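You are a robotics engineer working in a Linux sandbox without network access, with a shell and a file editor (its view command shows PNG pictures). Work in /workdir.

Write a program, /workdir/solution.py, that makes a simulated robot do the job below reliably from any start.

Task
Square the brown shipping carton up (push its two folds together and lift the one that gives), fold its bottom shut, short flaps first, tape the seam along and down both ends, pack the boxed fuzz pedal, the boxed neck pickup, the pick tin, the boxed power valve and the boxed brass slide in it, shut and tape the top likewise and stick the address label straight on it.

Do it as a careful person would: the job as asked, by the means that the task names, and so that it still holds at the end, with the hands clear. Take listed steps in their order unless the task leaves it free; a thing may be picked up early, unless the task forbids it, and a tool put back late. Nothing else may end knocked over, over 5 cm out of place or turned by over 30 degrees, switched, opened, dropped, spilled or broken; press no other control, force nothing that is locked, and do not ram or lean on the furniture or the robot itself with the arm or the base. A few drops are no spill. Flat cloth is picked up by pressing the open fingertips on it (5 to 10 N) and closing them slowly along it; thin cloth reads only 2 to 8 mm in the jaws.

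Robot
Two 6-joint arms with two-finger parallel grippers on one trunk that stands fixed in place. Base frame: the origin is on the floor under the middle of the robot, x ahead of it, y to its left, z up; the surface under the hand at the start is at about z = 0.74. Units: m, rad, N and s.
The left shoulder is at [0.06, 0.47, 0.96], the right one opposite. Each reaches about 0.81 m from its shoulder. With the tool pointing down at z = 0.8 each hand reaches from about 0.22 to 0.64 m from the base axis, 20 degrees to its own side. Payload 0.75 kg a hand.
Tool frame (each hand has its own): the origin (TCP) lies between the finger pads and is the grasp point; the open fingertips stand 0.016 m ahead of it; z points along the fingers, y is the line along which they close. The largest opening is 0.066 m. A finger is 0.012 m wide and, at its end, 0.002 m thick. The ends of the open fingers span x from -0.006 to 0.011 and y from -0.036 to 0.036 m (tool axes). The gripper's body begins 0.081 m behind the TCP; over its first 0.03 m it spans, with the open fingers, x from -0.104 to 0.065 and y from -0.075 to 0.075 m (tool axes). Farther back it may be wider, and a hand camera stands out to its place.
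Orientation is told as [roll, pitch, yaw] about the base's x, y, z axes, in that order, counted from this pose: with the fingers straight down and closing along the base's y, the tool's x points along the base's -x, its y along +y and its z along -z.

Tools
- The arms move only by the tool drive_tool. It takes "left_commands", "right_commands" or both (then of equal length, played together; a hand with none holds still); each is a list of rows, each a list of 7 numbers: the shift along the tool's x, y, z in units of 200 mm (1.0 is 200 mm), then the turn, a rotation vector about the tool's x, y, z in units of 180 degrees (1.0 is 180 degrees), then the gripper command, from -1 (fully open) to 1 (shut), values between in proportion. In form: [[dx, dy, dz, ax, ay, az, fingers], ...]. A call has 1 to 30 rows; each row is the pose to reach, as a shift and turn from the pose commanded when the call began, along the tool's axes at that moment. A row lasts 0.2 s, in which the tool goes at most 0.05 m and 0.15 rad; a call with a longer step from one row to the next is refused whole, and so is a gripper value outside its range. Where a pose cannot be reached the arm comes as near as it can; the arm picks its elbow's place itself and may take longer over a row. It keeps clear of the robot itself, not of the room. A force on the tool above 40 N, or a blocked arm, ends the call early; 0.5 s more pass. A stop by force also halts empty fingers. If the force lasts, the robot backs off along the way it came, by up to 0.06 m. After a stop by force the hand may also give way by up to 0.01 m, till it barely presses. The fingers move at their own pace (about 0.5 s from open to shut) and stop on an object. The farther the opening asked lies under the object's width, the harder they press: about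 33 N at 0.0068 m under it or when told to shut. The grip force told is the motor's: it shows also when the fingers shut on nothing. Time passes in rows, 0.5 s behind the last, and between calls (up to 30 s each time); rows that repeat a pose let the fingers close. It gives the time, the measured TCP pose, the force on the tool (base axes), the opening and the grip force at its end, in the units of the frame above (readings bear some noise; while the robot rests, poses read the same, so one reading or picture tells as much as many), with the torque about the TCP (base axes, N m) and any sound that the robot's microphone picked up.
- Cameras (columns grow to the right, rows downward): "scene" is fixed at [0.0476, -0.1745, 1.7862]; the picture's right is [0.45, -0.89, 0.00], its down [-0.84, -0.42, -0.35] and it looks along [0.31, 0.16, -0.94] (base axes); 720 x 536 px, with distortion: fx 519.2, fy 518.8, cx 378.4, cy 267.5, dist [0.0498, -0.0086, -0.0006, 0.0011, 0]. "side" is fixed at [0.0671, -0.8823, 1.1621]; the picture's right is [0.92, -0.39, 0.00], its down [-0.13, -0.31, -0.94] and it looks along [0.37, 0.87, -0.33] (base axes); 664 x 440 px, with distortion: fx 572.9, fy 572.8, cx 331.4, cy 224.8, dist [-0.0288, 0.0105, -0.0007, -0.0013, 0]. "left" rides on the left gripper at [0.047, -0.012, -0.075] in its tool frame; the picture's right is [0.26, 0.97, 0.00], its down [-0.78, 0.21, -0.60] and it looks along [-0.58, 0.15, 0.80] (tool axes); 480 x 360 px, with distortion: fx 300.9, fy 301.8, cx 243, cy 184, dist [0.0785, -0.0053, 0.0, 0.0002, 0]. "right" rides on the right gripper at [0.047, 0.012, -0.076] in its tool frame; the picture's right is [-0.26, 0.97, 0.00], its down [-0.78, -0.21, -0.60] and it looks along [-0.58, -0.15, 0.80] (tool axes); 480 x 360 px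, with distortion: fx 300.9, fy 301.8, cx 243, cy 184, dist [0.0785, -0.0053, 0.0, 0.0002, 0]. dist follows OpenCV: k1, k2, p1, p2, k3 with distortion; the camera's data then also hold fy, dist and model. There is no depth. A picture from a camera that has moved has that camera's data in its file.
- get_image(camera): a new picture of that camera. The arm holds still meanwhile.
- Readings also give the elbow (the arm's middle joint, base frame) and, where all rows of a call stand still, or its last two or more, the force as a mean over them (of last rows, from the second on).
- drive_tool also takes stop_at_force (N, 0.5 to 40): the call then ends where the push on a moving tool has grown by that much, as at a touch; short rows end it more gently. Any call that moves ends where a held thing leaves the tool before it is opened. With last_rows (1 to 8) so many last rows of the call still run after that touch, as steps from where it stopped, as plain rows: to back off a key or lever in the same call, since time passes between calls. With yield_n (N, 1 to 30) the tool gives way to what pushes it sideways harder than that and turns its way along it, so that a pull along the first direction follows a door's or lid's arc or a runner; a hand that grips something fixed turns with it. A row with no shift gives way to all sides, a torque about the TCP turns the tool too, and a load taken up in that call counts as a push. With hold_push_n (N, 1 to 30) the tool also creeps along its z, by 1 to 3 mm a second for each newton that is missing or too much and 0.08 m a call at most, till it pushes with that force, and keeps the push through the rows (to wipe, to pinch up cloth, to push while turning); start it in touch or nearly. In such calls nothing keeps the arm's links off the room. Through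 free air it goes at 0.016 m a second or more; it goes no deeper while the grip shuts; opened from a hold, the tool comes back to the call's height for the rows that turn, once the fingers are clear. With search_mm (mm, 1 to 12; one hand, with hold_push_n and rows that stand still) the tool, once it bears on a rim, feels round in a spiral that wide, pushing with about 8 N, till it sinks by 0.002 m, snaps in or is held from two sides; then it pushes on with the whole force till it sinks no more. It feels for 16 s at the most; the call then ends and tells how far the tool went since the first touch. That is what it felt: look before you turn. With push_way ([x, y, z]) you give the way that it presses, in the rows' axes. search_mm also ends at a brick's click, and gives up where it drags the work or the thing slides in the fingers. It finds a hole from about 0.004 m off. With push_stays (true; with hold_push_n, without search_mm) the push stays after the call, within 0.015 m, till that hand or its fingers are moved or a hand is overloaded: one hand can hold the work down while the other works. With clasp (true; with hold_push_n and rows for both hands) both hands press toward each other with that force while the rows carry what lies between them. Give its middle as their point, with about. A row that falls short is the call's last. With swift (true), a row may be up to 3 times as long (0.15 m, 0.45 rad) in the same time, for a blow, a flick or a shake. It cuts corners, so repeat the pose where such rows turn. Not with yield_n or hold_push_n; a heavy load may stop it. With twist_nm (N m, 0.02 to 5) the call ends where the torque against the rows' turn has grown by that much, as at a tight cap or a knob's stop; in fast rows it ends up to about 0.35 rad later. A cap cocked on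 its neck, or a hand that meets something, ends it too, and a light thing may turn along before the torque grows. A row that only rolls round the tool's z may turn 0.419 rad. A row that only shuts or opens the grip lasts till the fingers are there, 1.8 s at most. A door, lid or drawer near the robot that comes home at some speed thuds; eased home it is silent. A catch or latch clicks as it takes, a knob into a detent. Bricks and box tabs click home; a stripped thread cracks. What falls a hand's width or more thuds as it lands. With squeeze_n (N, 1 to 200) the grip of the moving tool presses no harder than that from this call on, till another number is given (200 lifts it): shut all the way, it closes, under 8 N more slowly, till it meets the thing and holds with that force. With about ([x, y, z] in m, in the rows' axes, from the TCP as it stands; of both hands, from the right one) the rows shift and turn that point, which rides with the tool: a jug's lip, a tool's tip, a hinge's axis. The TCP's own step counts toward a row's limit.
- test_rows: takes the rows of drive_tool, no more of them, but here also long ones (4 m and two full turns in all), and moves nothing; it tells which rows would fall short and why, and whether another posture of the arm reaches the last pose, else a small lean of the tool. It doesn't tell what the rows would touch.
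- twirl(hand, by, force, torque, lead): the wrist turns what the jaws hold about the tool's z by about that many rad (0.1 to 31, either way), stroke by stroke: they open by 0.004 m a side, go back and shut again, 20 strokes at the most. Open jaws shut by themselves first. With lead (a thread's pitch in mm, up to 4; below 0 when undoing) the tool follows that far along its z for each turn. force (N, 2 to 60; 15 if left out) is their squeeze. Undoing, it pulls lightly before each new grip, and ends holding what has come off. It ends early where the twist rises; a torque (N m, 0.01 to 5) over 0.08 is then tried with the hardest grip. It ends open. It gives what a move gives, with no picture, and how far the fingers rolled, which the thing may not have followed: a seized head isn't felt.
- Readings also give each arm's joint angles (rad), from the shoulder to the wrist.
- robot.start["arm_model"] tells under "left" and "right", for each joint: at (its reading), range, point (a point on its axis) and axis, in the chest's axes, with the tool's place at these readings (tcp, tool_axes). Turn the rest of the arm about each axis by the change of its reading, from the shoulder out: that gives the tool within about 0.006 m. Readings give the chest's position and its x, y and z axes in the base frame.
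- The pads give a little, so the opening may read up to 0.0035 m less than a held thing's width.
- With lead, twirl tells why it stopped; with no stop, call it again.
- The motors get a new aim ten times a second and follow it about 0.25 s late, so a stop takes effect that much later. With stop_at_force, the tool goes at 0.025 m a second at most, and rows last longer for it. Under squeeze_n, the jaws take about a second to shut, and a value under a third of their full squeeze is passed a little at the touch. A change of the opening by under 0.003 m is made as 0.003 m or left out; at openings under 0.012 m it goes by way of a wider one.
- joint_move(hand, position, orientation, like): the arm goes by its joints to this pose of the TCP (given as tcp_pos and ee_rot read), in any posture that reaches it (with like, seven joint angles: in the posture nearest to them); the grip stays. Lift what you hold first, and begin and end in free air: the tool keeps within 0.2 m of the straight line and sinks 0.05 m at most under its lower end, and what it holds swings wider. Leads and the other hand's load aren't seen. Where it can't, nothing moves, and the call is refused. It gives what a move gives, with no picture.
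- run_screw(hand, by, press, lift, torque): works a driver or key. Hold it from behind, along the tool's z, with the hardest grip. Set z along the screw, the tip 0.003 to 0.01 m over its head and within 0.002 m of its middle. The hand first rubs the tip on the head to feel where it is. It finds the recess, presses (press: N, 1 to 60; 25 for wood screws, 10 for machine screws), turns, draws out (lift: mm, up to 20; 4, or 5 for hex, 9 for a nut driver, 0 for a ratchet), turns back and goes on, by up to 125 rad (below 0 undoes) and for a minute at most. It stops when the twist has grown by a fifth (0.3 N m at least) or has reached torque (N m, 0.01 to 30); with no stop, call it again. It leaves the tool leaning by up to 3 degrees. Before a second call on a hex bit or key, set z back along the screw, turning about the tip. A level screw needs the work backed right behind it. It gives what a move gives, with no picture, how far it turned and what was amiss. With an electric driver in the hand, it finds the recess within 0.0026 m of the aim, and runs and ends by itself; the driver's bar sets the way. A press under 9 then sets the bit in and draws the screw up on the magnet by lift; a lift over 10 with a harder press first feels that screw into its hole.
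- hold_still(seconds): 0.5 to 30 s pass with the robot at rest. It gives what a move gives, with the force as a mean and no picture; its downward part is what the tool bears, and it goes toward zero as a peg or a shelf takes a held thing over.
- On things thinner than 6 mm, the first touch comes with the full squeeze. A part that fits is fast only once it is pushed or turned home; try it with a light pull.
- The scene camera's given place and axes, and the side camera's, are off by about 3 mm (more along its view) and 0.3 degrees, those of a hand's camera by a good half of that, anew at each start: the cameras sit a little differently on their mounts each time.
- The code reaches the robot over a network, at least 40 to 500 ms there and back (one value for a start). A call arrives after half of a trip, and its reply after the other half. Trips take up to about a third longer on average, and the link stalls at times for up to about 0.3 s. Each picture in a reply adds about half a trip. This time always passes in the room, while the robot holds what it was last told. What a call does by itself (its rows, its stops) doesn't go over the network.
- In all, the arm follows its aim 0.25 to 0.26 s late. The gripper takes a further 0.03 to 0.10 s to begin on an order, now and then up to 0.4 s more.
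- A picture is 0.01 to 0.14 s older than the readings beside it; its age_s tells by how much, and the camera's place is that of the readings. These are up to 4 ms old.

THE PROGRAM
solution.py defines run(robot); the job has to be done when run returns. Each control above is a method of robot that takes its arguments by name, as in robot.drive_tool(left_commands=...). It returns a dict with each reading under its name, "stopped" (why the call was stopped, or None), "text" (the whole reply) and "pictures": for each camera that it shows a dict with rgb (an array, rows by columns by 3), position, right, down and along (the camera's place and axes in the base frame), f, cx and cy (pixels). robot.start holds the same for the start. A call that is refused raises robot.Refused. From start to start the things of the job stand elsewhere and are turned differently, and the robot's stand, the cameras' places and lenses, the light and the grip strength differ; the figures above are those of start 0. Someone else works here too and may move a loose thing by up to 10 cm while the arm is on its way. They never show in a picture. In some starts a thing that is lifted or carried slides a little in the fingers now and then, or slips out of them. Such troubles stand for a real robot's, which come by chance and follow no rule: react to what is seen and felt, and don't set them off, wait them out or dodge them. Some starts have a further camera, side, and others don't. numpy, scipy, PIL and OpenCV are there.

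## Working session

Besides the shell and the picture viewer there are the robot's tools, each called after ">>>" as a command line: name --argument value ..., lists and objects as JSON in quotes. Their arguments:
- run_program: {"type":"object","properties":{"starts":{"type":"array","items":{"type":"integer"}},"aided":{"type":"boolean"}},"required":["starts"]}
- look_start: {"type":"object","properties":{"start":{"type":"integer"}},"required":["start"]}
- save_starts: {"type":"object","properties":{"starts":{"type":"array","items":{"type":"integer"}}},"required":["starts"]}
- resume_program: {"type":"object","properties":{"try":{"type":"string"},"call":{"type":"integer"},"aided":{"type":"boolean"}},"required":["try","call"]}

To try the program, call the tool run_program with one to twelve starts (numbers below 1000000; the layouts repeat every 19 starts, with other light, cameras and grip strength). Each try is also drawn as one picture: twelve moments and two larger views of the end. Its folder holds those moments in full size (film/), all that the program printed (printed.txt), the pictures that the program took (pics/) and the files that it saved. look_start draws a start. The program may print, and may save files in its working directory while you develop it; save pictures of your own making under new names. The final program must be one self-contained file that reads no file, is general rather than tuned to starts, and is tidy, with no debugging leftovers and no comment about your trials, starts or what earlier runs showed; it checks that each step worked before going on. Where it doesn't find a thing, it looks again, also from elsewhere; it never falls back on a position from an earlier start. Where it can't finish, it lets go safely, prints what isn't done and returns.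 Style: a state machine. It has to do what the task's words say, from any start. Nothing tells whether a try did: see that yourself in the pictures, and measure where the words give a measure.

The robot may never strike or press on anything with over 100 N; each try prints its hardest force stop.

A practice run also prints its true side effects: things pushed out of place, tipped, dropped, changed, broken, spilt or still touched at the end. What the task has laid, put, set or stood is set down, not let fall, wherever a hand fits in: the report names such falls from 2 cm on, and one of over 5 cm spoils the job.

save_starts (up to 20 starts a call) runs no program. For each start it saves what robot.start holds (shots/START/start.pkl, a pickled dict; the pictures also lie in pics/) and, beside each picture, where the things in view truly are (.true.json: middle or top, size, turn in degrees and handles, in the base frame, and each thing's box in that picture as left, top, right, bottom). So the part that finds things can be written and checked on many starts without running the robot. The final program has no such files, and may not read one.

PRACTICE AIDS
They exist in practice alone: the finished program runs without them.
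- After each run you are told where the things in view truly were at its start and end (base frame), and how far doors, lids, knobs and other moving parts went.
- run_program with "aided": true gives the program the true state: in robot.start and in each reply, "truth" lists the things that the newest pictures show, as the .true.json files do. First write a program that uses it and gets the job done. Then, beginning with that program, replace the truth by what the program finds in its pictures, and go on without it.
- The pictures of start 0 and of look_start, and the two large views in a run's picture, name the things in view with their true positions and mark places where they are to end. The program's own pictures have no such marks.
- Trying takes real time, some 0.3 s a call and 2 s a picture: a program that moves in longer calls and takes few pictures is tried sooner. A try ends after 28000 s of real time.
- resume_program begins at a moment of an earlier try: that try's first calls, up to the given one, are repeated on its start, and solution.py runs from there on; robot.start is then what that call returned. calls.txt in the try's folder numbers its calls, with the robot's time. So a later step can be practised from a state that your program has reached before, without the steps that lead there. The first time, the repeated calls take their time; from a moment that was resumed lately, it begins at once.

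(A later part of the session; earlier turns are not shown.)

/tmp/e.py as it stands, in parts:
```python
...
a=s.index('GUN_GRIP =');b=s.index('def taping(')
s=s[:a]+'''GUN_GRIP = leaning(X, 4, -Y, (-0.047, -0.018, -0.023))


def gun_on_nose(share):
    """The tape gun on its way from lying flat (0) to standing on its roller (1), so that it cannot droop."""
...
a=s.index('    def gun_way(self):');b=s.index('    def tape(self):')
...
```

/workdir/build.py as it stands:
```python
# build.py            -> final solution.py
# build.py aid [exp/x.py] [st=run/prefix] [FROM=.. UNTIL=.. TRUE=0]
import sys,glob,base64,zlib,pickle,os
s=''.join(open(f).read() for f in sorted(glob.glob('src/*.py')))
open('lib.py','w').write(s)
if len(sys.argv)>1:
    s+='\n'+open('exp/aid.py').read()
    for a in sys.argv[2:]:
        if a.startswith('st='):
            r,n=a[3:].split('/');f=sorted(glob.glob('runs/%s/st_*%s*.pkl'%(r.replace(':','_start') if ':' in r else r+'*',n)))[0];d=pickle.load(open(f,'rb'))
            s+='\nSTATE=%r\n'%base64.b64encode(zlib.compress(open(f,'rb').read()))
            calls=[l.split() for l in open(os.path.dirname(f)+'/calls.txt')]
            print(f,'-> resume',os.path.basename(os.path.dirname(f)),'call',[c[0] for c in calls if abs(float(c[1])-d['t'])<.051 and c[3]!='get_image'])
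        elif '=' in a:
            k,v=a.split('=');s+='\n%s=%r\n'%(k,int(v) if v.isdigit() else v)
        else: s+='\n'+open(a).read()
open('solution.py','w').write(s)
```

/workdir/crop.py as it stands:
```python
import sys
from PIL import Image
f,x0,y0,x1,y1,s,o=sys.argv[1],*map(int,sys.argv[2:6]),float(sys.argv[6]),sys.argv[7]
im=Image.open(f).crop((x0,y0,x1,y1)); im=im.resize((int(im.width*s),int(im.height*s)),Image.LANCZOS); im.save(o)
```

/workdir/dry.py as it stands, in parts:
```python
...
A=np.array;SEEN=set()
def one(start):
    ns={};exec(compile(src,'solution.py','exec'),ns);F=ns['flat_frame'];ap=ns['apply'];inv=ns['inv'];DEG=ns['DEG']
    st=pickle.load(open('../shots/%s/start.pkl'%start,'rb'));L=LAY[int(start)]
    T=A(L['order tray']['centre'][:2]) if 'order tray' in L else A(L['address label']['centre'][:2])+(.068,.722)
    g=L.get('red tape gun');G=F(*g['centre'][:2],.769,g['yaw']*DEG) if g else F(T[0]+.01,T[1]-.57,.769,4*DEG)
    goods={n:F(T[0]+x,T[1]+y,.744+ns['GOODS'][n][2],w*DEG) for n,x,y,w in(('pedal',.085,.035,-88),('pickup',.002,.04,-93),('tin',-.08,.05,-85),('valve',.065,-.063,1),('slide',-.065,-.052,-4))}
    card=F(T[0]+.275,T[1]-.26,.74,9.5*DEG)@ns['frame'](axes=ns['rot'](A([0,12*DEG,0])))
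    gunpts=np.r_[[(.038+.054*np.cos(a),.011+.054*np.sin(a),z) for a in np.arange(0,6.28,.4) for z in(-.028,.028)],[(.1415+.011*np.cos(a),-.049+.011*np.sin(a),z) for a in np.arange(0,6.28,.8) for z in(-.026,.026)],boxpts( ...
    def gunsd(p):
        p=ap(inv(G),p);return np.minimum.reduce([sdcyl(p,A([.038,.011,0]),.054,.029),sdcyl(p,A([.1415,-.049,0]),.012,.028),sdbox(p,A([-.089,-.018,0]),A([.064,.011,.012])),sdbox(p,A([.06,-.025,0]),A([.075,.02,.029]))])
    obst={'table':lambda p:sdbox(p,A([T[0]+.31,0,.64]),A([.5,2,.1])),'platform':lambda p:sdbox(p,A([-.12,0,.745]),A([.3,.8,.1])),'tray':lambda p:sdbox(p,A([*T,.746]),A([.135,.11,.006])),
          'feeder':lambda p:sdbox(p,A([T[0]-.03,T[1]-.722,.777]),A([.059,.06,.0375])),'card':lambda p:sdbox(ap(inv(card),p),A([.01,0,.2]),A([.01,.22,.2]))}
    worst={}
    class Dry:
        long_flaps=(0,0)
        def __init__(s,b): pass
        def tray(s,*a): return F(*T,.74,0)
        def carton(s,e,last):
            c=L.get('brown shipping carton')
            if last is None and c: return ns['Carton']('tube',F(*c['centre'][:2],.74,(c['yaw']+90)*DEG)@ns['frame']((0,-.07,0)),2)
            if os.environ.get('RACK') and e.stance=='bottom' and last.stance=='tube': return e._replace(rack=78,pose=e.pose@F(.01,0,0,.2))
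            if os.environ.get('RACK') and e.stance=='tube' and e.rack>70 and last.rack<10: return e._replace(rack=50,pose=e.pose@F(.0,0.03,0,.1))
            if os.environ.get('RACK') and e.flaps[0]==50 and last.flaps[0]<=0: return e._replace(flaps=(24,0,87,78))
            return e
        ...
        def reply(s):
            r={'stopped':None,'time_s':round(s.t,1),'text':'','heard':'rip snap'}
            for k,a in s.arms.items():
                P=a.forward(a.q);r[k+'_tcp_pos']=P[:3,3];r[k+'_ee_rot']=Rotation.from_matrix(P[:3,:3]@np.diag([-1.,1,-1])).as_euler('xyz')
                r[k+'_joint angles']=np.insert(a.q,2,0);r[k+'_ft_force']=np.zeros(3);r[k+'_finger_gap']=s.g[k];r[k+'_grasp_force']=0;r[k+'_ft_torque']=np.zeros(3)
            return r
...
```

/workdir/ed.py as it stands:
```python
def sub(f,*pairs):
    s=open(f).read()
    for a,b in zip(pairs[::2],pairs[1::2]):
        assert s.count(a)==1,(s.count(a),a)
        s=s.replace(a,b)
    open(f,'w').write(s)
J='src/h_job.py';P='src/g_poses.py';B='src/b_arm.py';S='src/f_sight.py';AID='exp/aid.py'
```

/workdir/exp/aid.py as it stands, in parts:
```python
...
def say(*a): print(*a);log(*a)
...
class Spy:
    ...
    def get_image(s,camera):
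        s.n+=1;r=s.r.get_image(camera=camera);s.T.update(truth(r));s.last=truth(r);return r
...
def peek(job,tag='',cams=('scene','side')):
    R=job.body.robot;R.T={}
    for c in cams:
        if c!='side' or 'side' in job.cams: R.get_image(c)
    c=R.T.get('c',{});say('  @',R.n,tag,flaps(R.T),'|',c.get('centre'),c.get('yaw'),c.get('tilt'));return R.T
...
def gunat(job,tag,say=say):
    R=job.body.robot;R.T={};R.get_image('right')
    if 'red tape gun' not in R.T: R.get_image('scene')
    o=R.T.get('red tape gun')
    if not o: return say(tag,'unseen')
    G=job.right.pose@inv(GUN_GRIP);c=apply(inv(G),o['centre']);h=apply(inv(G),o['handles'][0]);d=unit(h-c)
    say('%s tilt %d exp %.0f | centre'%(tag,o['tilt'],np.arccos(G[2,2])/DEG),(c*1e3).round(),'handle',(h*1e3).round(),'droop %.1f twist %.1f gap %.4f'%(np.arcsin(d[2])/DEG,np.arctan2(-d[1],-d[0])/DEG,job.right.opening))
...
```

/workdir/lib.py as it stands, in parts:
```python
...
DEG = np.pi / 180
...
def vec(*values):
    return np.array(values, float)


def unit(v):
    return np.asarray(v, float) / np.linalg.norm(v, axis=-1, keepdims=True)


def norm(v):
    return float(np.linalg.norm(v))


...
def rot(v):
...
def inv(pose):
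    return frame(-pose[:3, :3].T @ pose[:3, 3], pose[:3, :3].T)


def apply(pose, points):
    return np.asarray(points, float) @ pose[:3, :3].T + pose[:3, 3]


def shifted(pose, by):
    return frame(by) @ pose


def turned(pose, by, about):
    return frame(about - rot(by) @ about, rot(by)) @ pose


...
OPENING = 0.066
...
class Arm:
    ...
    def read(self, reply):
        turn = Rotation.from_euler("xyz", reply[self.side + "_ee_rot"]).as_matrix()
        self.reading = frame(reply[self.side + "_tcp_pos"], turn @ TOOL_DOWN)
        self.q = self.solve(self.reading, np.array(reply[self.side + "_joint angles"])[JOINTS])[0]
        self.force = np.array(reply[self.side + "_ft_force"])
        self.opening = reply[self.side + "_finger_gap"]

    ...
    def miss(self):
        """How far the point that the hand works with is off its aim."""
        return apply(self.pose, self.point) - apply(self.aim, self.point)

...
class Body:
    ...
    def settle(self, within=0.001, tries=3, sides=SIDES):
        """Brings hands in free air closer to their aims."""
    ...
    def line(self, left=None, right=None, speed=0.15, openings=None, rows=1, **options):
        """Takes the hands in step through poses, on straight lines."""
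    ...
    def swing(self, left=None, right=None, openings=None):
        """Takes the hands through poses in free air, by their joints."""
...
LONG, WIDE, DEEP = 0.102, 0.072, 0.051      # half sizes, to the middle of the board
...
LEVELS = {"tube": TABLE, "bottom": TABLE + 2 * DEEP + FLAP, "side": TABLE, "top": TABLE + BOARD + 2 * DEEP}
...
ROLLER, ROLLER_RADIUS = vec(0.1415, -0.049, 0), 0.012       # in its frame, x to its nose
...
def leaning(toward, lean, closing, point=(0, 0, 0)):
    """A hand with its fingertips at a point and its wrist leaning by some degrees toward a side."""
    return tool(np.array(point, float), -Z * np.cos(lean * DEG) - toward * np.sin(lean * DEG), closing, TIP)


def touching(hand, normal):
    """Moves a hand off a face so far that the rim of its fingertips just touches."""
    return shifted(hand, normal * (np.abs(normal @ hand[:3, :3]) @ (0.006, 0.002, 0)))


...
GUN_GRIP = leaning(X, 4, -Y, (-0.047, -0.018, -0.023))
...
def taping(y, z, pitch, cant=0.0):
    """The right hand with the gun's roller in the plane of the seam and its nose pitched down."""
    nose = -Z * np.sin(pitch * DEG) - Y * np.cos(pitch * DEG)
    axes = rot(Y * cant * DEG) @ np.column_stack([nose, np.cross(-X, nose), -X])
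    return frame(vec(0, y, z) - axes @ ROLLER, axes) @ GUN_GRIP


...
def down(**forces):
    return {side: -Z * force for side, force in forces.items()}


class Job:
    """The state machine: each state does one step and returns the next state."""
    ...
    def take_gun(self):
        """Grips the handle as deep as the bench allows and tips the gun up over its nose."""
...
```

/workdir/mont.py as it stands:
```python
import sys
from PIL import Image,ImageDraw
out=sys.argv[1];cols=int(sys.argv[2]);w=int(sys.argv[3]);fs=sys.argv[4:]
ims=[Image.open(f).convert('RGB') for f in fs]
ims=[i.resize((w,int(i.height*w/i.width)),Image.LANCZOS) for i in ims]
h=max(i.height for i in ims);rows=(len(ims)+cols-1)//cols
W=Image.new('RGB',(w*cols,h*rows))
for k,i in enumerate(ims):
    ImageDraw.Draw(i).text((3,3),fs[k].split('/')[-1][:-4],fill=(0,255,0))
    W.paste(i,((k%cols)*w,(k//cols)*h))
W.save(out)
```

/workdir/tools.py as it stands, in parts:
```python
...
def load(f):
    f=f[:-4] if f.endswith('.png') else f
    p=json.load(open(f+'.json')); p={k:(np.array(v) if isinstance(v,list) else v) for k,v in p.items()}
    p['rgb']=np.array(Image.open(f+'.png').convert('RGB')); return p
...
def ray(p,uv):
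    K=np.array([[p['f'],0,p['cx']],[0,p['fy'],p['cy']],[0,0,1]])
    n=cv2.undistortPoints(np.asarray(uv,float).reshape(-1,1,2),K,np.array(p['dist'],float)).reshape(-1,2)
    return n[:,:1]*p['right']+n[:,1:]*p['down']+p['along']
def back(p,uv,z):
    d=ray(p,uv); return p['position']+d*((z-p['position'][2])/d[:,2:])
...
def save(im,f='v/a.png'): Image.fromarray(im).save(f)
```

```bash
cd /workdir && python3 - <<'E'
import cv2,numpy as np,glob
ims=[]
for s in (13,17):
    f=sorted(glob.glob('runs/078_start%d/pics/*side.png'%s))[-1]
    ims.append(cv2.imread(f))
h=max(i.shape[0] for i in ims)
cv2.imwrite('v/a.png',np.hstack([np.pad(i,((0,h-i.shape[0]),(0,0),(0,0))) for i in ims]))
E
```

```text
(no output)
```

View /workdir/v/a.png

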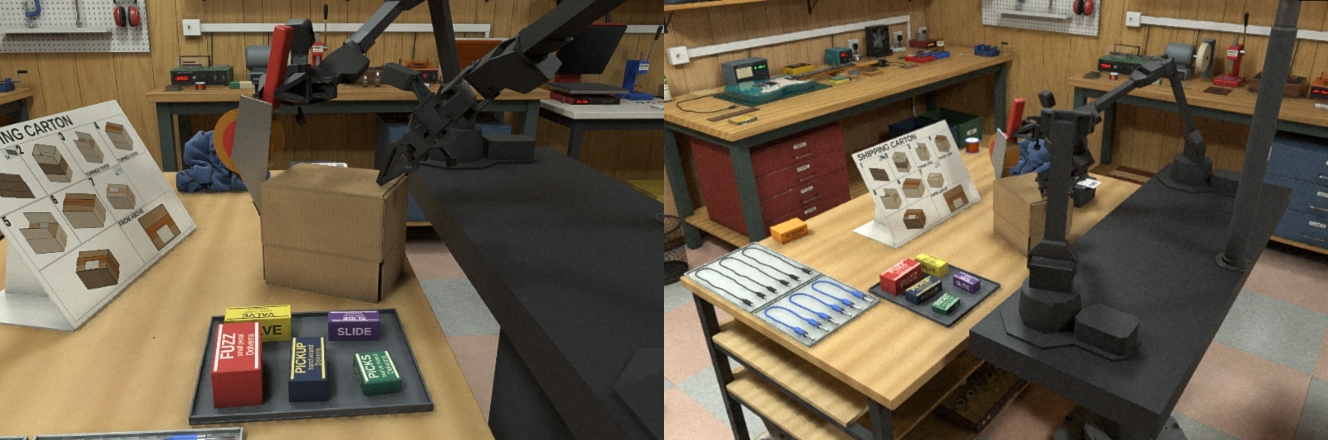

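```bash
cd /workdir && python3 crop.py runs/078_start13/pics/255_side.png 190 10 370 250 3.5 v/b.png && python3 crop.py start0/pics/000_scene.png 380 150 620 400 3.3 v/c.png && python3 mont.py v/a.png 2 640 v/b.png v/c.png
```

```text
(no output)
```

View /workdir/v/a.png

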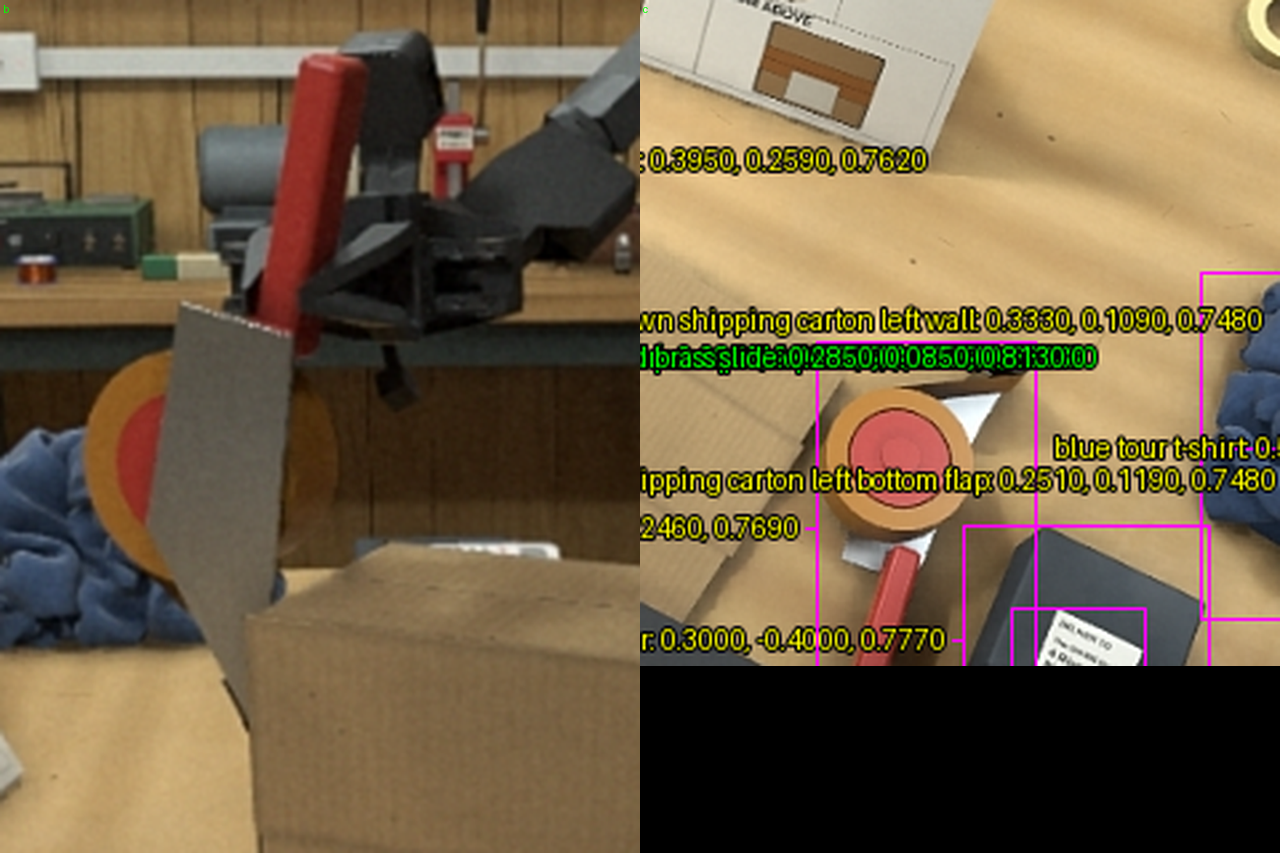

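```bash
cd /workdir && python3 - <<'E'
import pickle,numpy as np
L=pickle.load(open('layouts.pkl','rb'))
print(L[0].keys())
for s in range(19):
    l=L[s];T=np.array(l['order tray']['centre'][:2]) if 'order tray' in l else np.array(l['address label']['centre'][:2])+(.068,.722)
    c=[(k,v) for k,v in l.items() if 'card' in k or 'instruction' in k or 'sheet' in k]
    print(s,T.round(3),[(k,(np.array(v['centre'])-(*T,0)).round(3),v.get('size'),v.get('yaw'),v.get('tilt')) for k,v in c])
E
cat tools.py | head -30
```

```text
dict_keys(['brown shipping carton', 'boxed fuzz pedal', 'brown shipping carton inside', 'boxed neck pickup', 'pick tin', 'boxed power valve', 'boxed brass slide', 'address label', 'label feeder', 'blue tour t-shirt', 'order tray', 'red tape gun', 'patch plug', 'brown shipping carton left bottom flap', 'brown shipping carton left wall'])
0 [0.33  0.322] []
1 [0.43  0.272] []
2 [0.38  0.222] []
3 [0.43  0.322] []
4 [0.48  0.322] []
5 [0.33  0.372] []
6 [0.33  0.372] []
7 [0.43  0.272] []
8 [0.43  0.422] []
9 [0.33  0.272] []
10 [0.43  0.372] []
11 [0.43  0.272] []
12 [0.33  0.272] []
13 [0.43  0.222] []
14 [0.43  0.322] []
15 [0.33  0.272] []
16 [0.33  0.372] []
17 [0.43  0.422] []
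18 [0.43  0.422] []
import numpy as np,json,cv2,pickle
from PIL import Image
def load(f):
    f=f[:-4] if f.endswith('.png') else f
    p=json.load(open(f+'.json')); p={k:(np.array(v) if isinstance(v,list) else v) for k,v in p.items()}
    p['rgb']=np.array(Image.open(f+'.png').convert('RGB')); return p
def proj(p,X):
    X=np.asarray(X,float)-p['position']; z=X@p['along']; x=X@p['right']/z; y=X@p['down']/z
    k1,k2,p1,p2,k3=p['dist']; r=x*x+y*y; d=1+k1*r+k2*r*r
    return np.stack([p['f']*(x*d+2*p1*x*y+p2*(r+2*x*x))+p['cx'],p['fy']*(y*d+p1*(r+2*y*y)+2*p2*x*y)+p['cy']],-1)
def ray(p,uv):
    K=np.array([[p['f'],0,p['cx']],[0,p['fy'],p['cy']],[0,0,1]])
    n=cv2.undistortPoints(np.asarray(uv,float).reshape(-1,1,2),K,np.array(p['dist'],float)).reshape(-1,2)
    return n[:,:1]*p['right']+n[:,1:]*p['down']+p['along']
def back(p,uv,z):
    d=ray(p,uv); return p['position']+d*((z-p['position'][2])/d[:,2:])
def ortho(p,z,x0,x1,y0,y1,res,grid=.05,org=(0,0),yaw=0):
    xs=np.arange(x1,x0,-res); ys=np.arange(y1,y0,-res)
    X,Y=np.meshgrid(xs,ys,indexing='ij'); c,s=np.cos(yaw),np.sin(yaw)
    uv=proj(p,np.stack([org[0]+c*X-s*Y,org[1]+s*X+c*Y,0*X+z],-1)).astype(np.float32)
    im=cv2.remap(p['rgb'],uv[...,0],uv[...,1],cv2.INTER_CUBIC)
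    if grid:
        o=im.copy()
        for x in np.arange(np.ceil(x0/grid),x1/grid)*grid:
            r=int(round((x1-x)/res)); cv2.line(o,(0,r),(im.shape[1],r),(0,255,255),1); cv2.putText(im,'%.2f'%x,(0,r-2),0,.4,(0,255,0),1);cv2.putText(o,'%.2f'%x,(0,r-2),0,.4,(0,255,0),1)
        for y in np.arange(np.ceil(y0/grid),y1/grid)*grid:
            r=int(round((y1-y)/res)); cv2.line(o,(r,0),(r,im.shape[0]),(0,255,255),1); cv2.putText(im,'%.2f'%y,(r+2,12),0,.4,(0,255,0),1);cv2.putText(o,'%.2f'%y,(r+2,12),0,.4,(0,255,0),1)
        im=cv2.addWeighted(im,.7,o,.3,0)
    return im
def save(im,f='v/a.png'): Image.fromarray(im).save(f)
```

```bash
cd /workdir && python3 crop.py runs/078_start13/pics/254_scene.png 120 0 640 420 1.3 v/a.png; python3 -c "
from PIL import Image;print(Image.open('runs/078_start13/pics/254_scene.png').size)"
```

```text
(720, 536)
```

View /workdir/v/a.png

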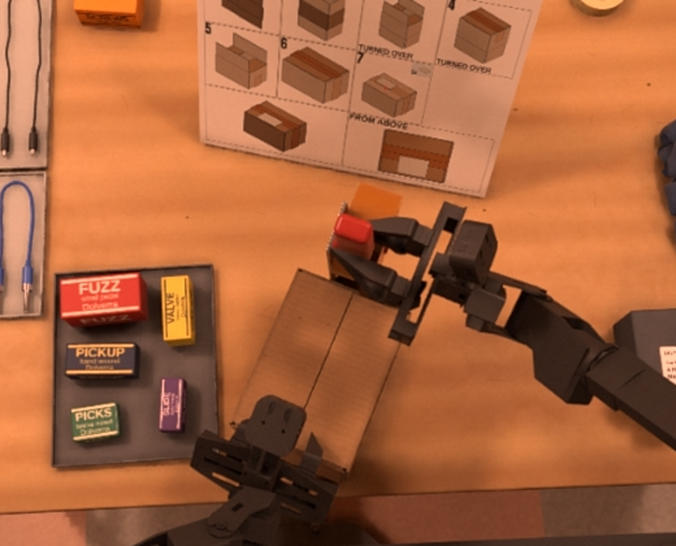

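```bash
cd /workdir && python3 - <<'E'
from tools import *
a=load('runs/078_start13/pics/254_scene.png');b=load('runs/078_start13/pics/255_side.png')
T=np.array([.43,.222,0])
P=back(a,[(120+200/1.3,143/1.3),(120+486/1.3,197/1.3)],.742);print(P-T)
print(back(b,[(78,328),(193,232)],.742)-T)
e=P[1]-P[0];e/=np.linalg.norm(e)
d=ray(b,[(118,100)])[0];t=((P[1]-b['position'])@e)/(d@e);print(b['position']+t*d-T)
E
```

```text
[[ 0.32982255 -0.09000674  0.742     ]
 [ 0.22497704 -0.49863486  0.742     ]]
[[ 0.32815582 -0.10777501  0.742     ]
 [ 0.22795487 -0.48436906  0.742     ]]
[ 0.3601601  -0.53332004  1.00575841]
```

```bash
cd /workdir && python3 - <<'E'
from ed import *
sub('dry.py',"card=F(T[0]+.275,T[1]-.26,.74,9.5*DEG)@ns['frame'](axes=ns['rot'](A([0,12*DEG,0])))","card=F(T[0]+.2775,T[1]-.295,.74,-14.4*DEG)@ns['frame'](axes=ns['rot'](A([0,27.5*DEG,0])))",
"A([.01,0,.2]),A([.01,.22,.2])","A([.01,0,.15]),A([.01,.212,.15])")
E
cat > exp/x1.py <<'E'
def trials(self):
    body, stand = self.body, self.carton.pose
    along = stand[:3, 1]
    end = LONG + 0.0015 + ROLLER_RADIUS
    astride = stand @ touching(leaning(Y, 42, X, (0, 0.075, 0)), Z)
    body.swing(left=[shifted(astride, Z * 0.14 + along * 0.03), shifted(astride, Z * 0.07)], openings=dict(left=OPENING))
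    body.settle(sides=["left"])
    body.line(left=[shifted(astride, Z * 0.04), astride], speed=0.06, openings=dict(left=[OPENING, 0.04]), pushes=down(left=8))
    self.take_gun()
    def pose(y,z,p,yaw=0): return stand @ turned(taping(y,z,p),Z*yaw*DEG,vec(0,y,z))
    def roll(*places, push=Z * 0, speed=0.05, **options):
        body.line(right=[pose(*place) for place in places], pushes=dict(right=stand[:3, :3] @ push), holding=True, speed=speed, **options)
    ready = shifted(stand @ taping(-0.14, 0.06 + LEVELS["bottom"] - stand[2, 3], 88), -stand[:3, 0] * 0.1)
    body.line(right=ready, speed=0.12, holding=True)
    for p in (20,88):
        body.line(right=shifted(stand@taping(-.14,.08,p),-stand[:3,0]*.1),speed=.12,holding=True);gunat(self,'p%d'%p)
        o=body.robot.T.get('red tape gun');say(o)
    roll((-0.14, 0.02, 88), (-0.135, -0.045, 88), speed=0.12)
    body.sounds=[];z=-.045
    for p,yaw,f,slide in ((92,0,4.5,0),(92,-6,4.5,0),(92,6,4.5,0),(135,0,3,0),(135,0,3,1),(135,0,4,0),(135,0,4,1),(135,0,5,0),(135,0,5,1),(135,0,6.5,0),(135,0,6.5,1),(135,0,8,1)):
        n=body.sounds.count('rip');proud=0
        roll((-.135,z+.008*slide,p,yaw),speed=.12)
        for k in range(2):
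            roll((-end-proud,z+slide*(.004-.008*k),p,yaw),push=Y*f-Z*slide*2,rows=3)
            proud+=np.clip(-self.right.miss@along,-.008,.008)
            say(p,yaw,f,slide,'proud %.1f gap %.4f'%(proud*1e3,self.right.opening),(self.right.force@stand[:3,:3]).round(),body.reply.get('heard',''))
        gunat(self,'   ')
        roll((-.135,z,p,yaw))
        if body.sounds.count('rip')>n:
            z+=.03
            if z>0: break
    peek(self)
Job.trials=trials
E
python3 build.py aid exp/x1.py st=078:13/3166_tape FROM=trials && python3 dry.py 13
```

```text
runs/078_start13/st_03166_tape.pkl -> resume 078_start13 call ['190']
start 13 [0.43  0.222] dry ok: 48 s, 24 calls
    trials r-finger-gun -9@1023
1023 body.fingers(arm, 0, rows=5, squeeze_n=200)
```

>>> resume_program --try "078_start13" --call 190 --aided true

```text
start 13: the program ran to its end; ended at 424 s after 84 calls; force stops 0; side effects: mo carton back bottom is still touched; mo carton front bottom is still touched; mo gun is still touched; picture: runs/079_start13/film.png
truly, at the start (base frame, m): brown shipping carton middle [0.441, -0.011, 0.742], turned -88.0 degrees; boxed fuzz pedal middle [0.515, 0.257, 0.768], turned -88.0 degrees; brown shipping carton inside top [0.396, -0.012, 0.813], turned -88.0 degrees; boxed neck pickup middle [0.432, 0.262, 0.759], turned -93.0 degrees; pick tin middle [0.35, 0.272, 0.754], turned -85.0 degrees; boxed power valve middle [0.495, 0.159, 0.762], turned 1.0 degrees; boxed brass slide middle [0.365, 0.17, 0.759], turned -4.0 degrees; address label middle [0.362, -0.5, 0.815], turned -90.0 degrees; brown shipping carton back bottom flap middle [0.358, -0.153, 0.751], turned to 0.0 degrees (shut 90.0, open 0.0); order tray middle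 [0.43, 0.222, 0.746], turned -90.0 degrees; brown shipping carton back wall middle [0.445, -0.151, 0.751], turned to 178.0 degrees (shut 90.0, open 0.0); brown shipping carton front bottom flap middle [0.354, -0.013, 0.742], turned to 0.0 degrees (shut 90.0, open 0.0); brown shipping carton left bottom flap middle [0.357, 0.017, 0.748], turned to 0.0 degrees (shut 90.0, open 0.0); brown shipping carton left wall middle [0.44, 0.019, 0.748], turned to 2.0 degrees (shut 90.0, open 0.0); brown shipping carton back top flap middle [0.531, -0.148, 0.751], turned to 0.0 degrees (shut 90.0, open 0.0); brown shipping carton front top flap middle [0.527, -0.009, 0.742], turned to 0.0 degrees (shut 90.0, open 0.0)
truly, at the end (base frame, m): brown shipping carton middle [0.348, -0.103, 0.861], turned -25.0 degrees; boxed fuzz pedal middle [0.517, 0.254, 0.768], turned -87.0 degrees; brown shipping carton inside top [0.379, -0.038, 0.906], turned -25.0 degrees; boxed neck pickup middle [0.434, 0.257, 0.759], turned -92.0 degrees; pick tin middle [0.352, 0.266, 0.754], turned -84.0 degrees; boxed power valve middle [0.499, 0.156, 0.762], turned 2.0 degrees; boxed brass slide middle [0.369, 0.164, 0.759], turned -3.0 degrees; address label middle [0.362, -0.5, 0.815], turned -90.0 degrees; brown shipping carton left bottom flap middle [0.319, -0.01, 0.908], turned to 90.0 degrees (shut 90.0, open 0.0); brown shipping carton left wall middle [0.287, 0.005, 0.861], turned to 89.5 degrees (shut 90.0, open 0.0); red tape gun middle [0.625, -0.149, 0.917], turned 148.0 degrees; brown shipping carton back bottom flap middle [0.395, -0.005, 0.912], turned to 90.3 degrees (shut 90.0, open 0.0); brown shipping carton front bottom flap middle [0.363, -0.071, 0.912], turned to 90.3 degrees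 (shut 90.0, open 0.0); brown shipping carton back wall middle [0.409, 0.027, 0.861], turned to 90.5 degrees (shut 90.0, open 0.0); brown shipping carton left top flap middle [0.287, 0.005, 0.779], turned to 0.0 degrees (shut 90.0, open 0.0); brown shipping carton right bottom flap middle [0.439, -0.065, 0.908], turned to 90.0 degrees (shut 90.0, open 0.0)
truly, parts that move: brown shipping carton back bottom flap turns from 90 (shut) to 0 (open) degrees: 0 at the start, 0 to 90.3 on the way, 90.3 at the end; brown shipping carton back wall turns from 90 (shut) to 0 (open) degrees: 178 at the start, 45 to 178 on the way, 90.5 at the end; brown shipping carton front bottom flap turns from 90 (shut) to 0 (open) degrees: 0 at the start, 0 to 90.4 on the way, 90.3 at the end; brown shipping carton left bottom flap turns from 90 (shut) to 0 (open) degrees: 0 at the start, 0 to 116.5 on the way, 90 at the end; brown shipping carton left wall turns from 90 (shut) to 0 (open) degrees: 2 at the start, 2 to 135 on the way, 89.5 at the end; brown shipping carton back top flap turns from 90 (shut) to 0 (open) degrees: 0 at the start, -1.7 to 8.4 on the way, -0.3 at the end; brown shipping carton front top flap turns from 90 (shut) to 0 (open) degrees: 0 at the start, -3.9 to 3.9 on the way, 2.3 at the end; brown shipping carton left top flap turns from 90 (shut) to 0 (open) degrees: 0 at the start, 0 to 0 on the way, 0 at the end
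84], 'handles': [[0.485, -0.196, 1.221]]}
92 0 4.5 0 proud -3.4 gap 0.0217 [ 5. -8. -6.] 
92 0 4.5 0 proud -4.8 gap 0.0220 [ 5. -8. -7.] 
    tilt 90 exp 89 | centre [ 5.  3. -1.] handle [-88. -19.   3.] droop 2.3 twist 13.1 gap 0.0220
92 -6 4.5 0 proud -3.9 gap 0.0217 [  5. -10.  -6.] 
92 -6 4.5 0 proud -6.1 gap 0.0220 [  5. -10.  -6.] 
    tilt 92 exp 89 | centre [ 6.  2. -3.] handle [-87. -19.   4.] droop 4.3 twist 13.1 gap 0.0220
92 6 4.5 0 proud -1.5 gap 0.0220 [ 4. -9. -7.] 
92 6 4.5 0 proud -2.5 gap 0.0220 [ 5. -8. -6.] 
    tilt 92 exp 89 | centre [ 6.  1. -3.] handle [-86. -19.   4.] droop 4.2 twist 12.5 gap 0.0220
135 0 3 0 proud 2.4 gap 0.0217 [  5. -12.  -8.] 
135 0 3 0 proud 2.2 gap 0.0217 [-5.  4. -1.] 
    tilt 94 exp 89 | centre [ 7.  3. -2.] handle [-85. -17.   5.] droop 3.8 twist 12.1 gap 0.0217
135 0 3 1 proud 1.9 gap 0.0217 [  5. -11.  -7.] 
135 0 3 1 proud 1.8 gap 0.0217 [-3.  1. -1.] 
    tilt 93 exp 89 | centre [ 8.  3. -2.] handle [-85. -17.   6.] droop 4.8 twist 12.2 gap 0.0217
135 0 4 0 proud 0.4 gap 0.0220 [  6. -12.  -8.] 
135 0 4 0 proud 0.1 gap 0.0220 [ 0. -2. -5.] 
    tilt 94 exp 89 | centre [ 7.  3. -2.] handle [-85. -19.   5.] droop 4.3 twist 13.5 gap 0.0220
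135 0 4 1 proud -0.1 gap 0.0220 [  6. -11.  -8.] 
135 0 4 1 proud -0.5 gap 0.0220 [ 0. -5. -1.] 
    tilt 94 exp 89 | centre [ 7.  4. -3.] handle [-85. -18.   5.] droop 4.5 twist 13.4 gap 0.0220
135 0 5 0 proud -1.6 gap 0.0223 [  6. -12.  -7.] 
135 0 5 0 proud -2.0 gap 0.0223 [  5. -11.  -8.] 
    tilt 94 exp 89 | centre [ 7.  5. -2.] handle [-85. -19.   5.] droop 4.4 twist 14.4 gap 0.0223
135 0 5 1 proud -2.8 gap 0.0223 [  6. -12.  -6.] 
135 0 5 1 proud -2.9 gap 0.0223 [ 1. -6. -1.] 
    tilt 93 exp 88 | centre [ 7.  6. -3.] handle [-84. -18.   5.] droop 4.7 twist 14.7 gap 0.0223
135 0 6.5 0 proud -5.2 gap 0.0226 [  5. -12.  -8.] 
135 0 6.5 0 proud -7.2 gap 0.0229 [  5. -13.  -8.] 
    tilt 94 exp 89 | centre [ 6.  7. -3.] handle [-85. -21.   5.] droop 4.9 twist 17.0 gap 0.0229
135 0 6.5 1 proud -8.0 gap 0.0229 [  6. -12.  -7.] 
135 0 6.5 1 proud -9.7 gap 0.0232 [  5. -12.  -7.] 
    tilt 94 exp 88 | centre [ 6.  8. -2.] handle [-85. -22.   5.] droop 4.3 twist 18.0 gap 0.0232
135 0 8 1 proud -8.0 gap 0.0232 [  5. -13.  -7.] 
135 0 8 1 proud -11.3 gap 0.0235 [  5. -12.  -6.] 
    tilt 94 exp 88 | centre [ 6.  9. -3.] handle [-84. -22.   6.] droop 5.1 twist 19.1 gap 0.0235
  @ 84  backB=90 backW=90 frontB=90 leftB=90 leftW=90 rightB=90 | [0.348, -0.103, 0.861] -25.0 90
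```

```bash
cd /workdir
cat >> exp/aid.py <<'E'
def rollerat(job):
    R=job.body.robot;R.T={};R.get_image('right')
    if 'red tape gun' not in R.T: R.get_image('scene')
    o=R.T.get('red tape gun');C=inv(job.carton.pose)
    if not o: return 'unseen'
    c=apply(C,o['centre']);h=apply(C,o['handles'][0]);d=unit((c-h)*(0,1,1));a=np.arctan2(.018,.093)
    x=rot(X*a)@d;y=np.cross(-X,x);r=c+x*ROLLER[0]+y*ROLLER[1]+X*(c-h)[0]*1.5
    return 'roller %s p%.0f'%((r*1e3).round(),np.arctan2(-x[2],-x[1])/DEG)
E
python3 - <<'E'
s=open('exp/x1.py').read()
i=s.index("    for p in (20,88):")
s=s[:i]+'''    roll((-0.14, 0.02, 88), (-0.135, -0.045, 130), speed=0.12)
    body.sounds=[];proud=0
    def note(*a): say(*a,'proud %.0f gap %.4f'%(proud*1e3,self.right.opening),(self.right.force@stand[:3,:3]).round(),rollerat(self),body.reply.get('heard',''))
    for z in np.arange(-.045,.016,.005):
        roll((-end-proud,z,130),push=Y*5+Z,rows=2)
        proud+=np.clip(-self.right.miss@along,-.008,.008);note('z %.3f'%z)
    top=0.0015 + ROLLER_RADIUS
    roll((-end - 0.008, .015, 120), (-end - 0.004, top + 0.024, 100), (-0.095, top + 0.024, 84), speed=0.08)
    proud=0
    for y in np.arange(-.095,.04,.006):
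        roll((y,top+proud,75-100*y),push=Y*1.5-Z*6,rows=2)
        proud+=np.clip(self.right.miss[2],-.008,.008);note('y %.3f'%y)
    peek(self)
Job.trials=trials
'''
open('exp/x2.py','w').write(s)
E
python3 - <<'E'
import numpy as np
from lib import *
# sign check of rollerat
G=taping(0,0,70)@inv(GUN_GRIP);c=G[:3,3];h=apply(G,(-.093,-.018,0));d=unit(c-h);a=np.arctan2(.018,.093)
for s in (1,-1):
    x=rot(X*a*s)@d;y=np.cross(-X,x);print(s,c+x*ROLLER[0]+y*ROLLER[1])
E
python3 build.py aid exp/x2.py st=078:13/3166_tape FROM=trials && python3 dry.py 13
```

```text
1 [ 6.75322433e-19  6.93889390e-18 -2.08166817e-17]
-1 [ 6.75322433e-19 -5.56957048e-02  1.16898442e-02]
runs/078_start13/st_03166_tape.pkl -> resume 078_start13 call ['190']
start 13 [0.43  0.222] dry ok: 77 s, 51 calls
    trials r-finger-gun -9@1023; hands -7@1354
1023 body.fingers(arm, 0, rows=5, squeeze_n=200)
1354 roll((y,top+proud,75-100*y),push=Y*1.5-Z*6,rows=2)
```

```bash
cd /workdir && sed -i 's/np.arange(-.095,.04,.006)/np.arange(-.095,.015,.006)/' exp/x2.py && python3 build.py aid exp/x2.py st=078:13/3166_tape FROM=trials && python3 dry.py 13
```

```text
runs/078_start13/st_03166_tape.pkl -> resume 078_start13 call ['190']
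start 13 [0.43  0.222] dry ok: 72 s, 47 calls
    trials r-finger-gun -9@1023
1023 body.fingers(arm, 0, rows=5, squeeze_n=200)
```

>>> resume_program --try "078_start13" --call 190 --aided true

```text
start 13: the program ran to its end; ended at 405 s after 85 calls; force stops 0; side effects: mo carton back bottom is still touched; mo carton front bottom is still touched; mo gun is still touched; picture: runs/080_start13/film.png
truly, at the start (base frame, m): brown shipping carton middle [0.441, -0.011, 0.742], turned -88.0 degrees; boxed fuzz pedal middle [0.515, 0.257, 0.768], turned -88.0 degrees; brown shipping carton inside top [0.396, -0.012, 0.813], turned -88.0 degrees; boxed neck pickup middle [0.432, 0.262, 0.759], turned -93.0 degrees; pick tin middle [0.35, 0.272, 0.754], turned -85.0 degrees; boxed power valve middle [0.495, 0.159, 0.762], turned 1.0 degrees; boxed brass slide middle [0.365, 0.17, 0.759], turned -4.0 degrees; address label middle [0.362, -0.5, 0.815], turned -90.0 degrees; brown shipping carton back bottom flap middle [0.358, -0.153, 0.751], turned to 0.0 degrees (shut 90.0, open 0.0); order tray middle [0.43, 0.222, 0.746], turned -90.0 degrees; brown shipping carton back wall middle [0.445, -0.151, 0.751], turned to 178.0 degrees (shut 90.0, open 0.0); brown shipping carton front bottom flap middle [0.354, -0.013, 0.742], turned to 0.0 degrees (shut 90.0, open 0.0); brown shipping carton left bottom flap middle [0.357, 0.017, 0.748], turned to 0.0 degrees (shut 90.0, open 0.0); brown shipping carton left wall middle [0.44, 0.019, 0.748], turned to 2.0 degrees (shut 90.0, open 0.0); brown shipping carton back top flap middle [0.531, -0.148, 0.751], turned to 0.0 degrees (shut 90.0, open 0.0); brown shipping carton front top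 flap middle [0.527, -0.009, 0.742], turned to 0.0 degrees (shut 90.0, open 0.0)
truly, at the end (base frame, m): brown shipping carton middle [0.339, -0.108, 0.863], turned -26.0 degrees; boxed fuzz pedal middle [0.517, 0.254, 0.768], turned -87.0 degrees; brown shipping carton inside top [0.37, -0.043, 0.907], turned -26.0 degrees; boxed neck pickup middle [0.434, 0.257, 0.759], turned -92.0 degrees; pick tin middle [0.352, 0.266, 0.754], turned -84.0 degrees; boxed power valve middle [0.499, 0.156, 0.762], turned 2.0 degrees; boxed brass slide middle [0.369, 0.164, 0.759], turned -3.0 degrees; address label middle [0.362, -0.5, 0.815], turned -90.0 degrees; brown shipping carton left bottom flap middle [0.311, -0.014, 0.909], turned to 90.0 degrees (shut 90.0, open 0.0); brown shipping carton left wall middle [0.279, 0.001, 0.861], turned to 89.6 degrees (shut 90.0, open 0.0); red tape gun middle [0.448, -0.082, 0.999], turned -20.0 degrees; brown shipping carton back bottom flap middle [0.386, -0.011, 0.913], turned to 90.3 degrees (shut 90.0, open 0.0); brown shipping carton front bottom flap middle [0.354, -0.075, 0.913], turned to 90.3 degrees (shut 90.0, open 0.0); brown shipping carton right bottom flap middle [0.43, -0.072, 0.911], turned to 90.0 degrees (shut 90.0, open 0.0); brown shipping carton back wall middle [0.403, 0.021, 0.863], turned to 90.5 degrees (shut 90.0, open 0.0); brown shipping carton left top flap middle [0.281, 0.001, 0.779], turned to 0.0 degrees (shut 90.0, open 0.0)
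truly, parts that move: brown shipping carton back bottom flap turns from 90 (shut) to 0 (open) degrees: 0 at the start, 0 to 90.3 on the way, 90.3 at the end; brown shipping carton back wall turns from 90 (shut) to 0 (open) degrees: 178 at the start, 90.4 to 178 on the way, 90.5 at the end; brown shipping carton front bottom flap turns from 90 (shut) to 0 (open) degrees: 0 at the start, 0 to 90.3 on the way, 90.3 at the end; brown shipping carton left bottom flap turns from 90 (shut) to 0 (open) degrees: 0 at the start, 0 to 90 on the way, 90 at the end; brown shipping carton left wall turns from 90 (shut) to 0 (open) degrees: 2 at the start, 2 to 89.6 on the way, 89.6 at the end; brown shipping carton back top flap turns from 90 (shut) to 0 (open) degrees: 0 at the start, 0 to 0.1 on the way, 0.1 at the end; brown shipping carton front top flap turns from 90 (shut) to 0 (open) degrees: 0 at the start, 0 to 0 on the way, 0 at the end; brown shipping carton right bottom flap turns from 90 (shut) to 0 (open) degrees: 86.6 at the start, 86.6 to 90 on the way, 90 at the end
p 0.0220 [ 0. -6. -8.] roller [  10. -116.  -60.] p129 
z -0.035 proud -2 gap 0.0223 [  5. -11.  -8.] roller [  11. -117.  -56.] p128 
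z -0.030 proud -4 gap 0.0223 [  5. -10.  -8.] roller [  11. -116.  -53.] p128 
z -0.025 proud -5 gap 0.0226 [  5. -11.  -7.] roller [   9. -116.  -48.] p127 rip
z -0.020 proud -6 gap 0.0229 [  5. -10.  -8.] roller [  10. -115.  -43.] p127 
z -0.015 proud -7 gap 0.0229 [  5. -10.  -8.] roller [   9. -117.  -41.] p126 
z -0.010 proud -8 gap 0.0229 [  4. -10.  -8.] roller [  11. -115.  -37.] p126 
z -0.005 proud -9 gap 0.0232 [ 3. -9. -9.] roller [  10. -116.  -33.] p126 
z -0.000 proud -9 gap 0.0232 [  5. -11.  -8.] roller [  10. -115.  -28.] p125 
z 0.005 proud -10 gap 0.0232 [-1. -5. -8.] roller [  10. -116.  -25.] p125 
z 0.010 proud -10 gap 0.0232 [ 1. -6. -9.] roller [   9. -116.  -20.] p125 
z 0.015 proud -11 gap 0.0232 [-0. -5. -9.] roller [  11. -115.  -15.] p125 rip
y -0.095 proud -8 gap 0.0217 [-1. -5. -1.] roller [   1. -118.  -16.] p82 rip
y -0.089 proud -16 gap 0.0220 [-1. -5. -1.] roller [   0. -115.  -24.] p81 rip
y -0.083 proud -24 gap 0.0223 [-0. -5. -1.] roller [   3. -117.  -32.] p78 
y -0.077 proud -32 gap 0.0226 [ 0. -6. -1.] roller [   2. -117.  -41.] p77 rip
y -0.071 proud -40 gap 0.0229 [ 1. -7.  0.] roller [   3. -116.  -46.] p75 
y -0.065 proud -48 gap 0.0229 [-1. -7.  1.] roller [   5. -116.  -51.] p74 
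y -0.059 proud -56 gap 0.0235 [-1. -8.  2.] roller [   6. -120.  -57.] p72 
y -0.053 proud -64 gap 0.0238 [-2. -9.  2.] roller [   6. -122.  -63.] p69 
y -0.047 proud -70 gap 0.0241 [-2. -9.  5.] roller [   8. -125.  -67.] p67 snap
y -0.041 proud -71 gap 0.0246 [  0. -11.   5.] roller [   7. -127.  -67.] p65 
y -0.035 proud -72 gap 0.0252 [  5. -13.  -1.] roller [   7. -130.  -65.] p63 
y -0.029 proud -73 gap 0.0261 [  5. -13.  -2.] roller [   4. -134.  -63.] p60 
y -0.023 proud -74 gap 0.0267 [  5. -13.  -0.] roller [   5. -136.  -62.] p57 
y -0.017 proud -75 gap 0.0273 [  5. -14.  -2.] roller [   2. -137.  -59.] p55 
y -0.011 proud -76 gap 0.0278 [  5. -16.  -1.] roller [  -0. -139.  -58.] p53 
y -0.005 proud -76 gap 0.0281 [  5. -17.  -2.] roller [  -1. -140.  -55.] p52 
y 0.001 proud -76 gap 0.0284 [  5. -17.  -1.] roller [  -4. -138.  -54.] p51 
y 0.007 proud -77 gap 0.0290 [  5. -18.   1.] roller [  -5. -138.  -52.] p50 
y 0.013 proud -77 gap 0.0293 [  3. -19.  -1.] roller [  -7. -138.  -52.] p49 
  @ 85  backB=90 backW=90 frontB=90 leftB=90 leftW=90 rightB=90 | [0.339, -0.108, 0.863] -26.0 90
```

```bash
cd /workdir && ls runs/080_start13/pics | tail -n 5; grep -n "rip\|snap" runs/080_start13/log.txt | cut -c1-130; cp runs/080_start13/film.png v/f.png; python3 -c "
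from PIL import Image
i=Image.open('v/f.png');print(i.size);w,h=i.size;i.crop((0,int(h*.6),w,h)).save('v/a.png')"
```

```text
314_right.png
315_scene.json
315_scene.png
316_side.json
316_side.png
27: 27  360.7 trials:1348 | r[ 0.625 -0.128  1.004] e[ 2 -4 -7] F[12  0 -7] g0.0226 rip 
28:z -0.025 proud -5 gap 0.0226 [  5. -11.  -7.] roller [   9. -116.  -48.] p127 rip
43: 43  372.4 trials:1348 | r[ 0.62  -0.125  1.043] e[ 4 -4 -9] F[ 4 -2 -9] g0.0232 rip 
44:z 0.015 proud -11 gap 0.0232 [-0. -5. -9.] roller [  11. -115.  -15.] p125 rip
46: 46  377.4 trials:1354 | r[ 0.495 -0.07   1.099] e[  8  -9 -17] F[ 4 -3 -1] g0.0217 rip 
47:y -0.095 proud -8 gap 0.0217 [-1. -5. -1.] roller [   1. -118.  -16.] p82 rip
48: 48  378.9 trials:1354 | r[ 0.491 -0.069  1.091] e[ 11 -12 -17] F[ 5 -3 -1] g0.0220 rip 
49:y -0.089 proud -16 gap 0.0220 [-1. -5. -1.] roller [   0. -115.  -24.] p81 rip
52: 52  381.8 trials:1354 | r[ 0.479 -0.064  1.075] e[ 13 -13 -17] F[ 6 -2 -1] g0.0226 rip 
53:y -0.077 proud -32 gap 0.0226 [ 0. -6. -1.] roller [   2. -117.  -41.] p77 rip
62: 62  389.1 trials:1354 | r[ 0.457 -0.059  1.046] e[ 27 -25  -6] F[ 7 -6  5] g0.0241 snap 
63:y -0.047 proud -70 gap 0.0241 [-2. -9.  5.] roller [   8. -125.  -67.] p67 snap
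(1280, 1000)
```

View /workdir/v/a.png

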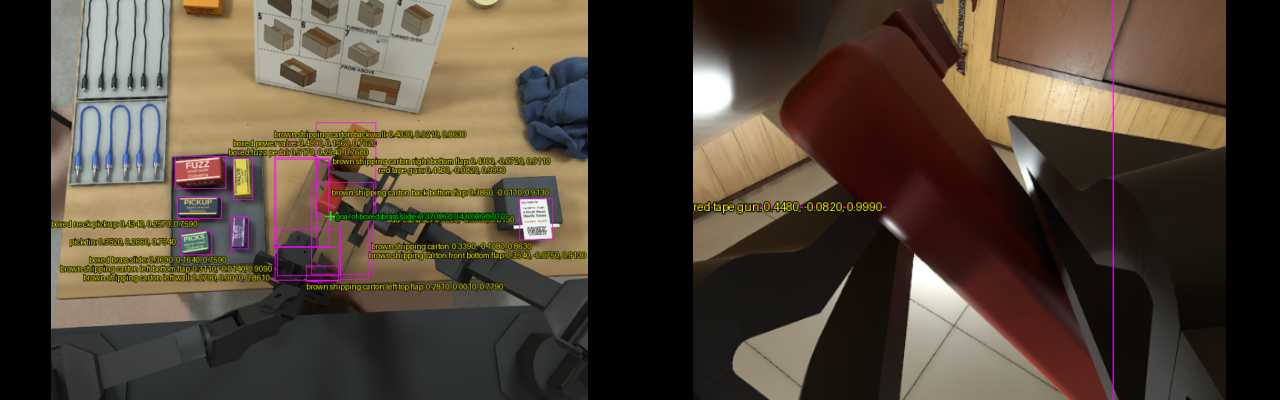

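```bash
cd /workdir && python3 crop.py runs/080_start13/pics/316_side.png 200 60 440 310 2.5 v/b.png && python3 crop.py runs/080_start13/pics/315_scene.png 270 130 490 380 2.5 v/c.png && python3 mont.py v/a.png 2 560 v/b.png v/c.png
```

```text
(no output)
```

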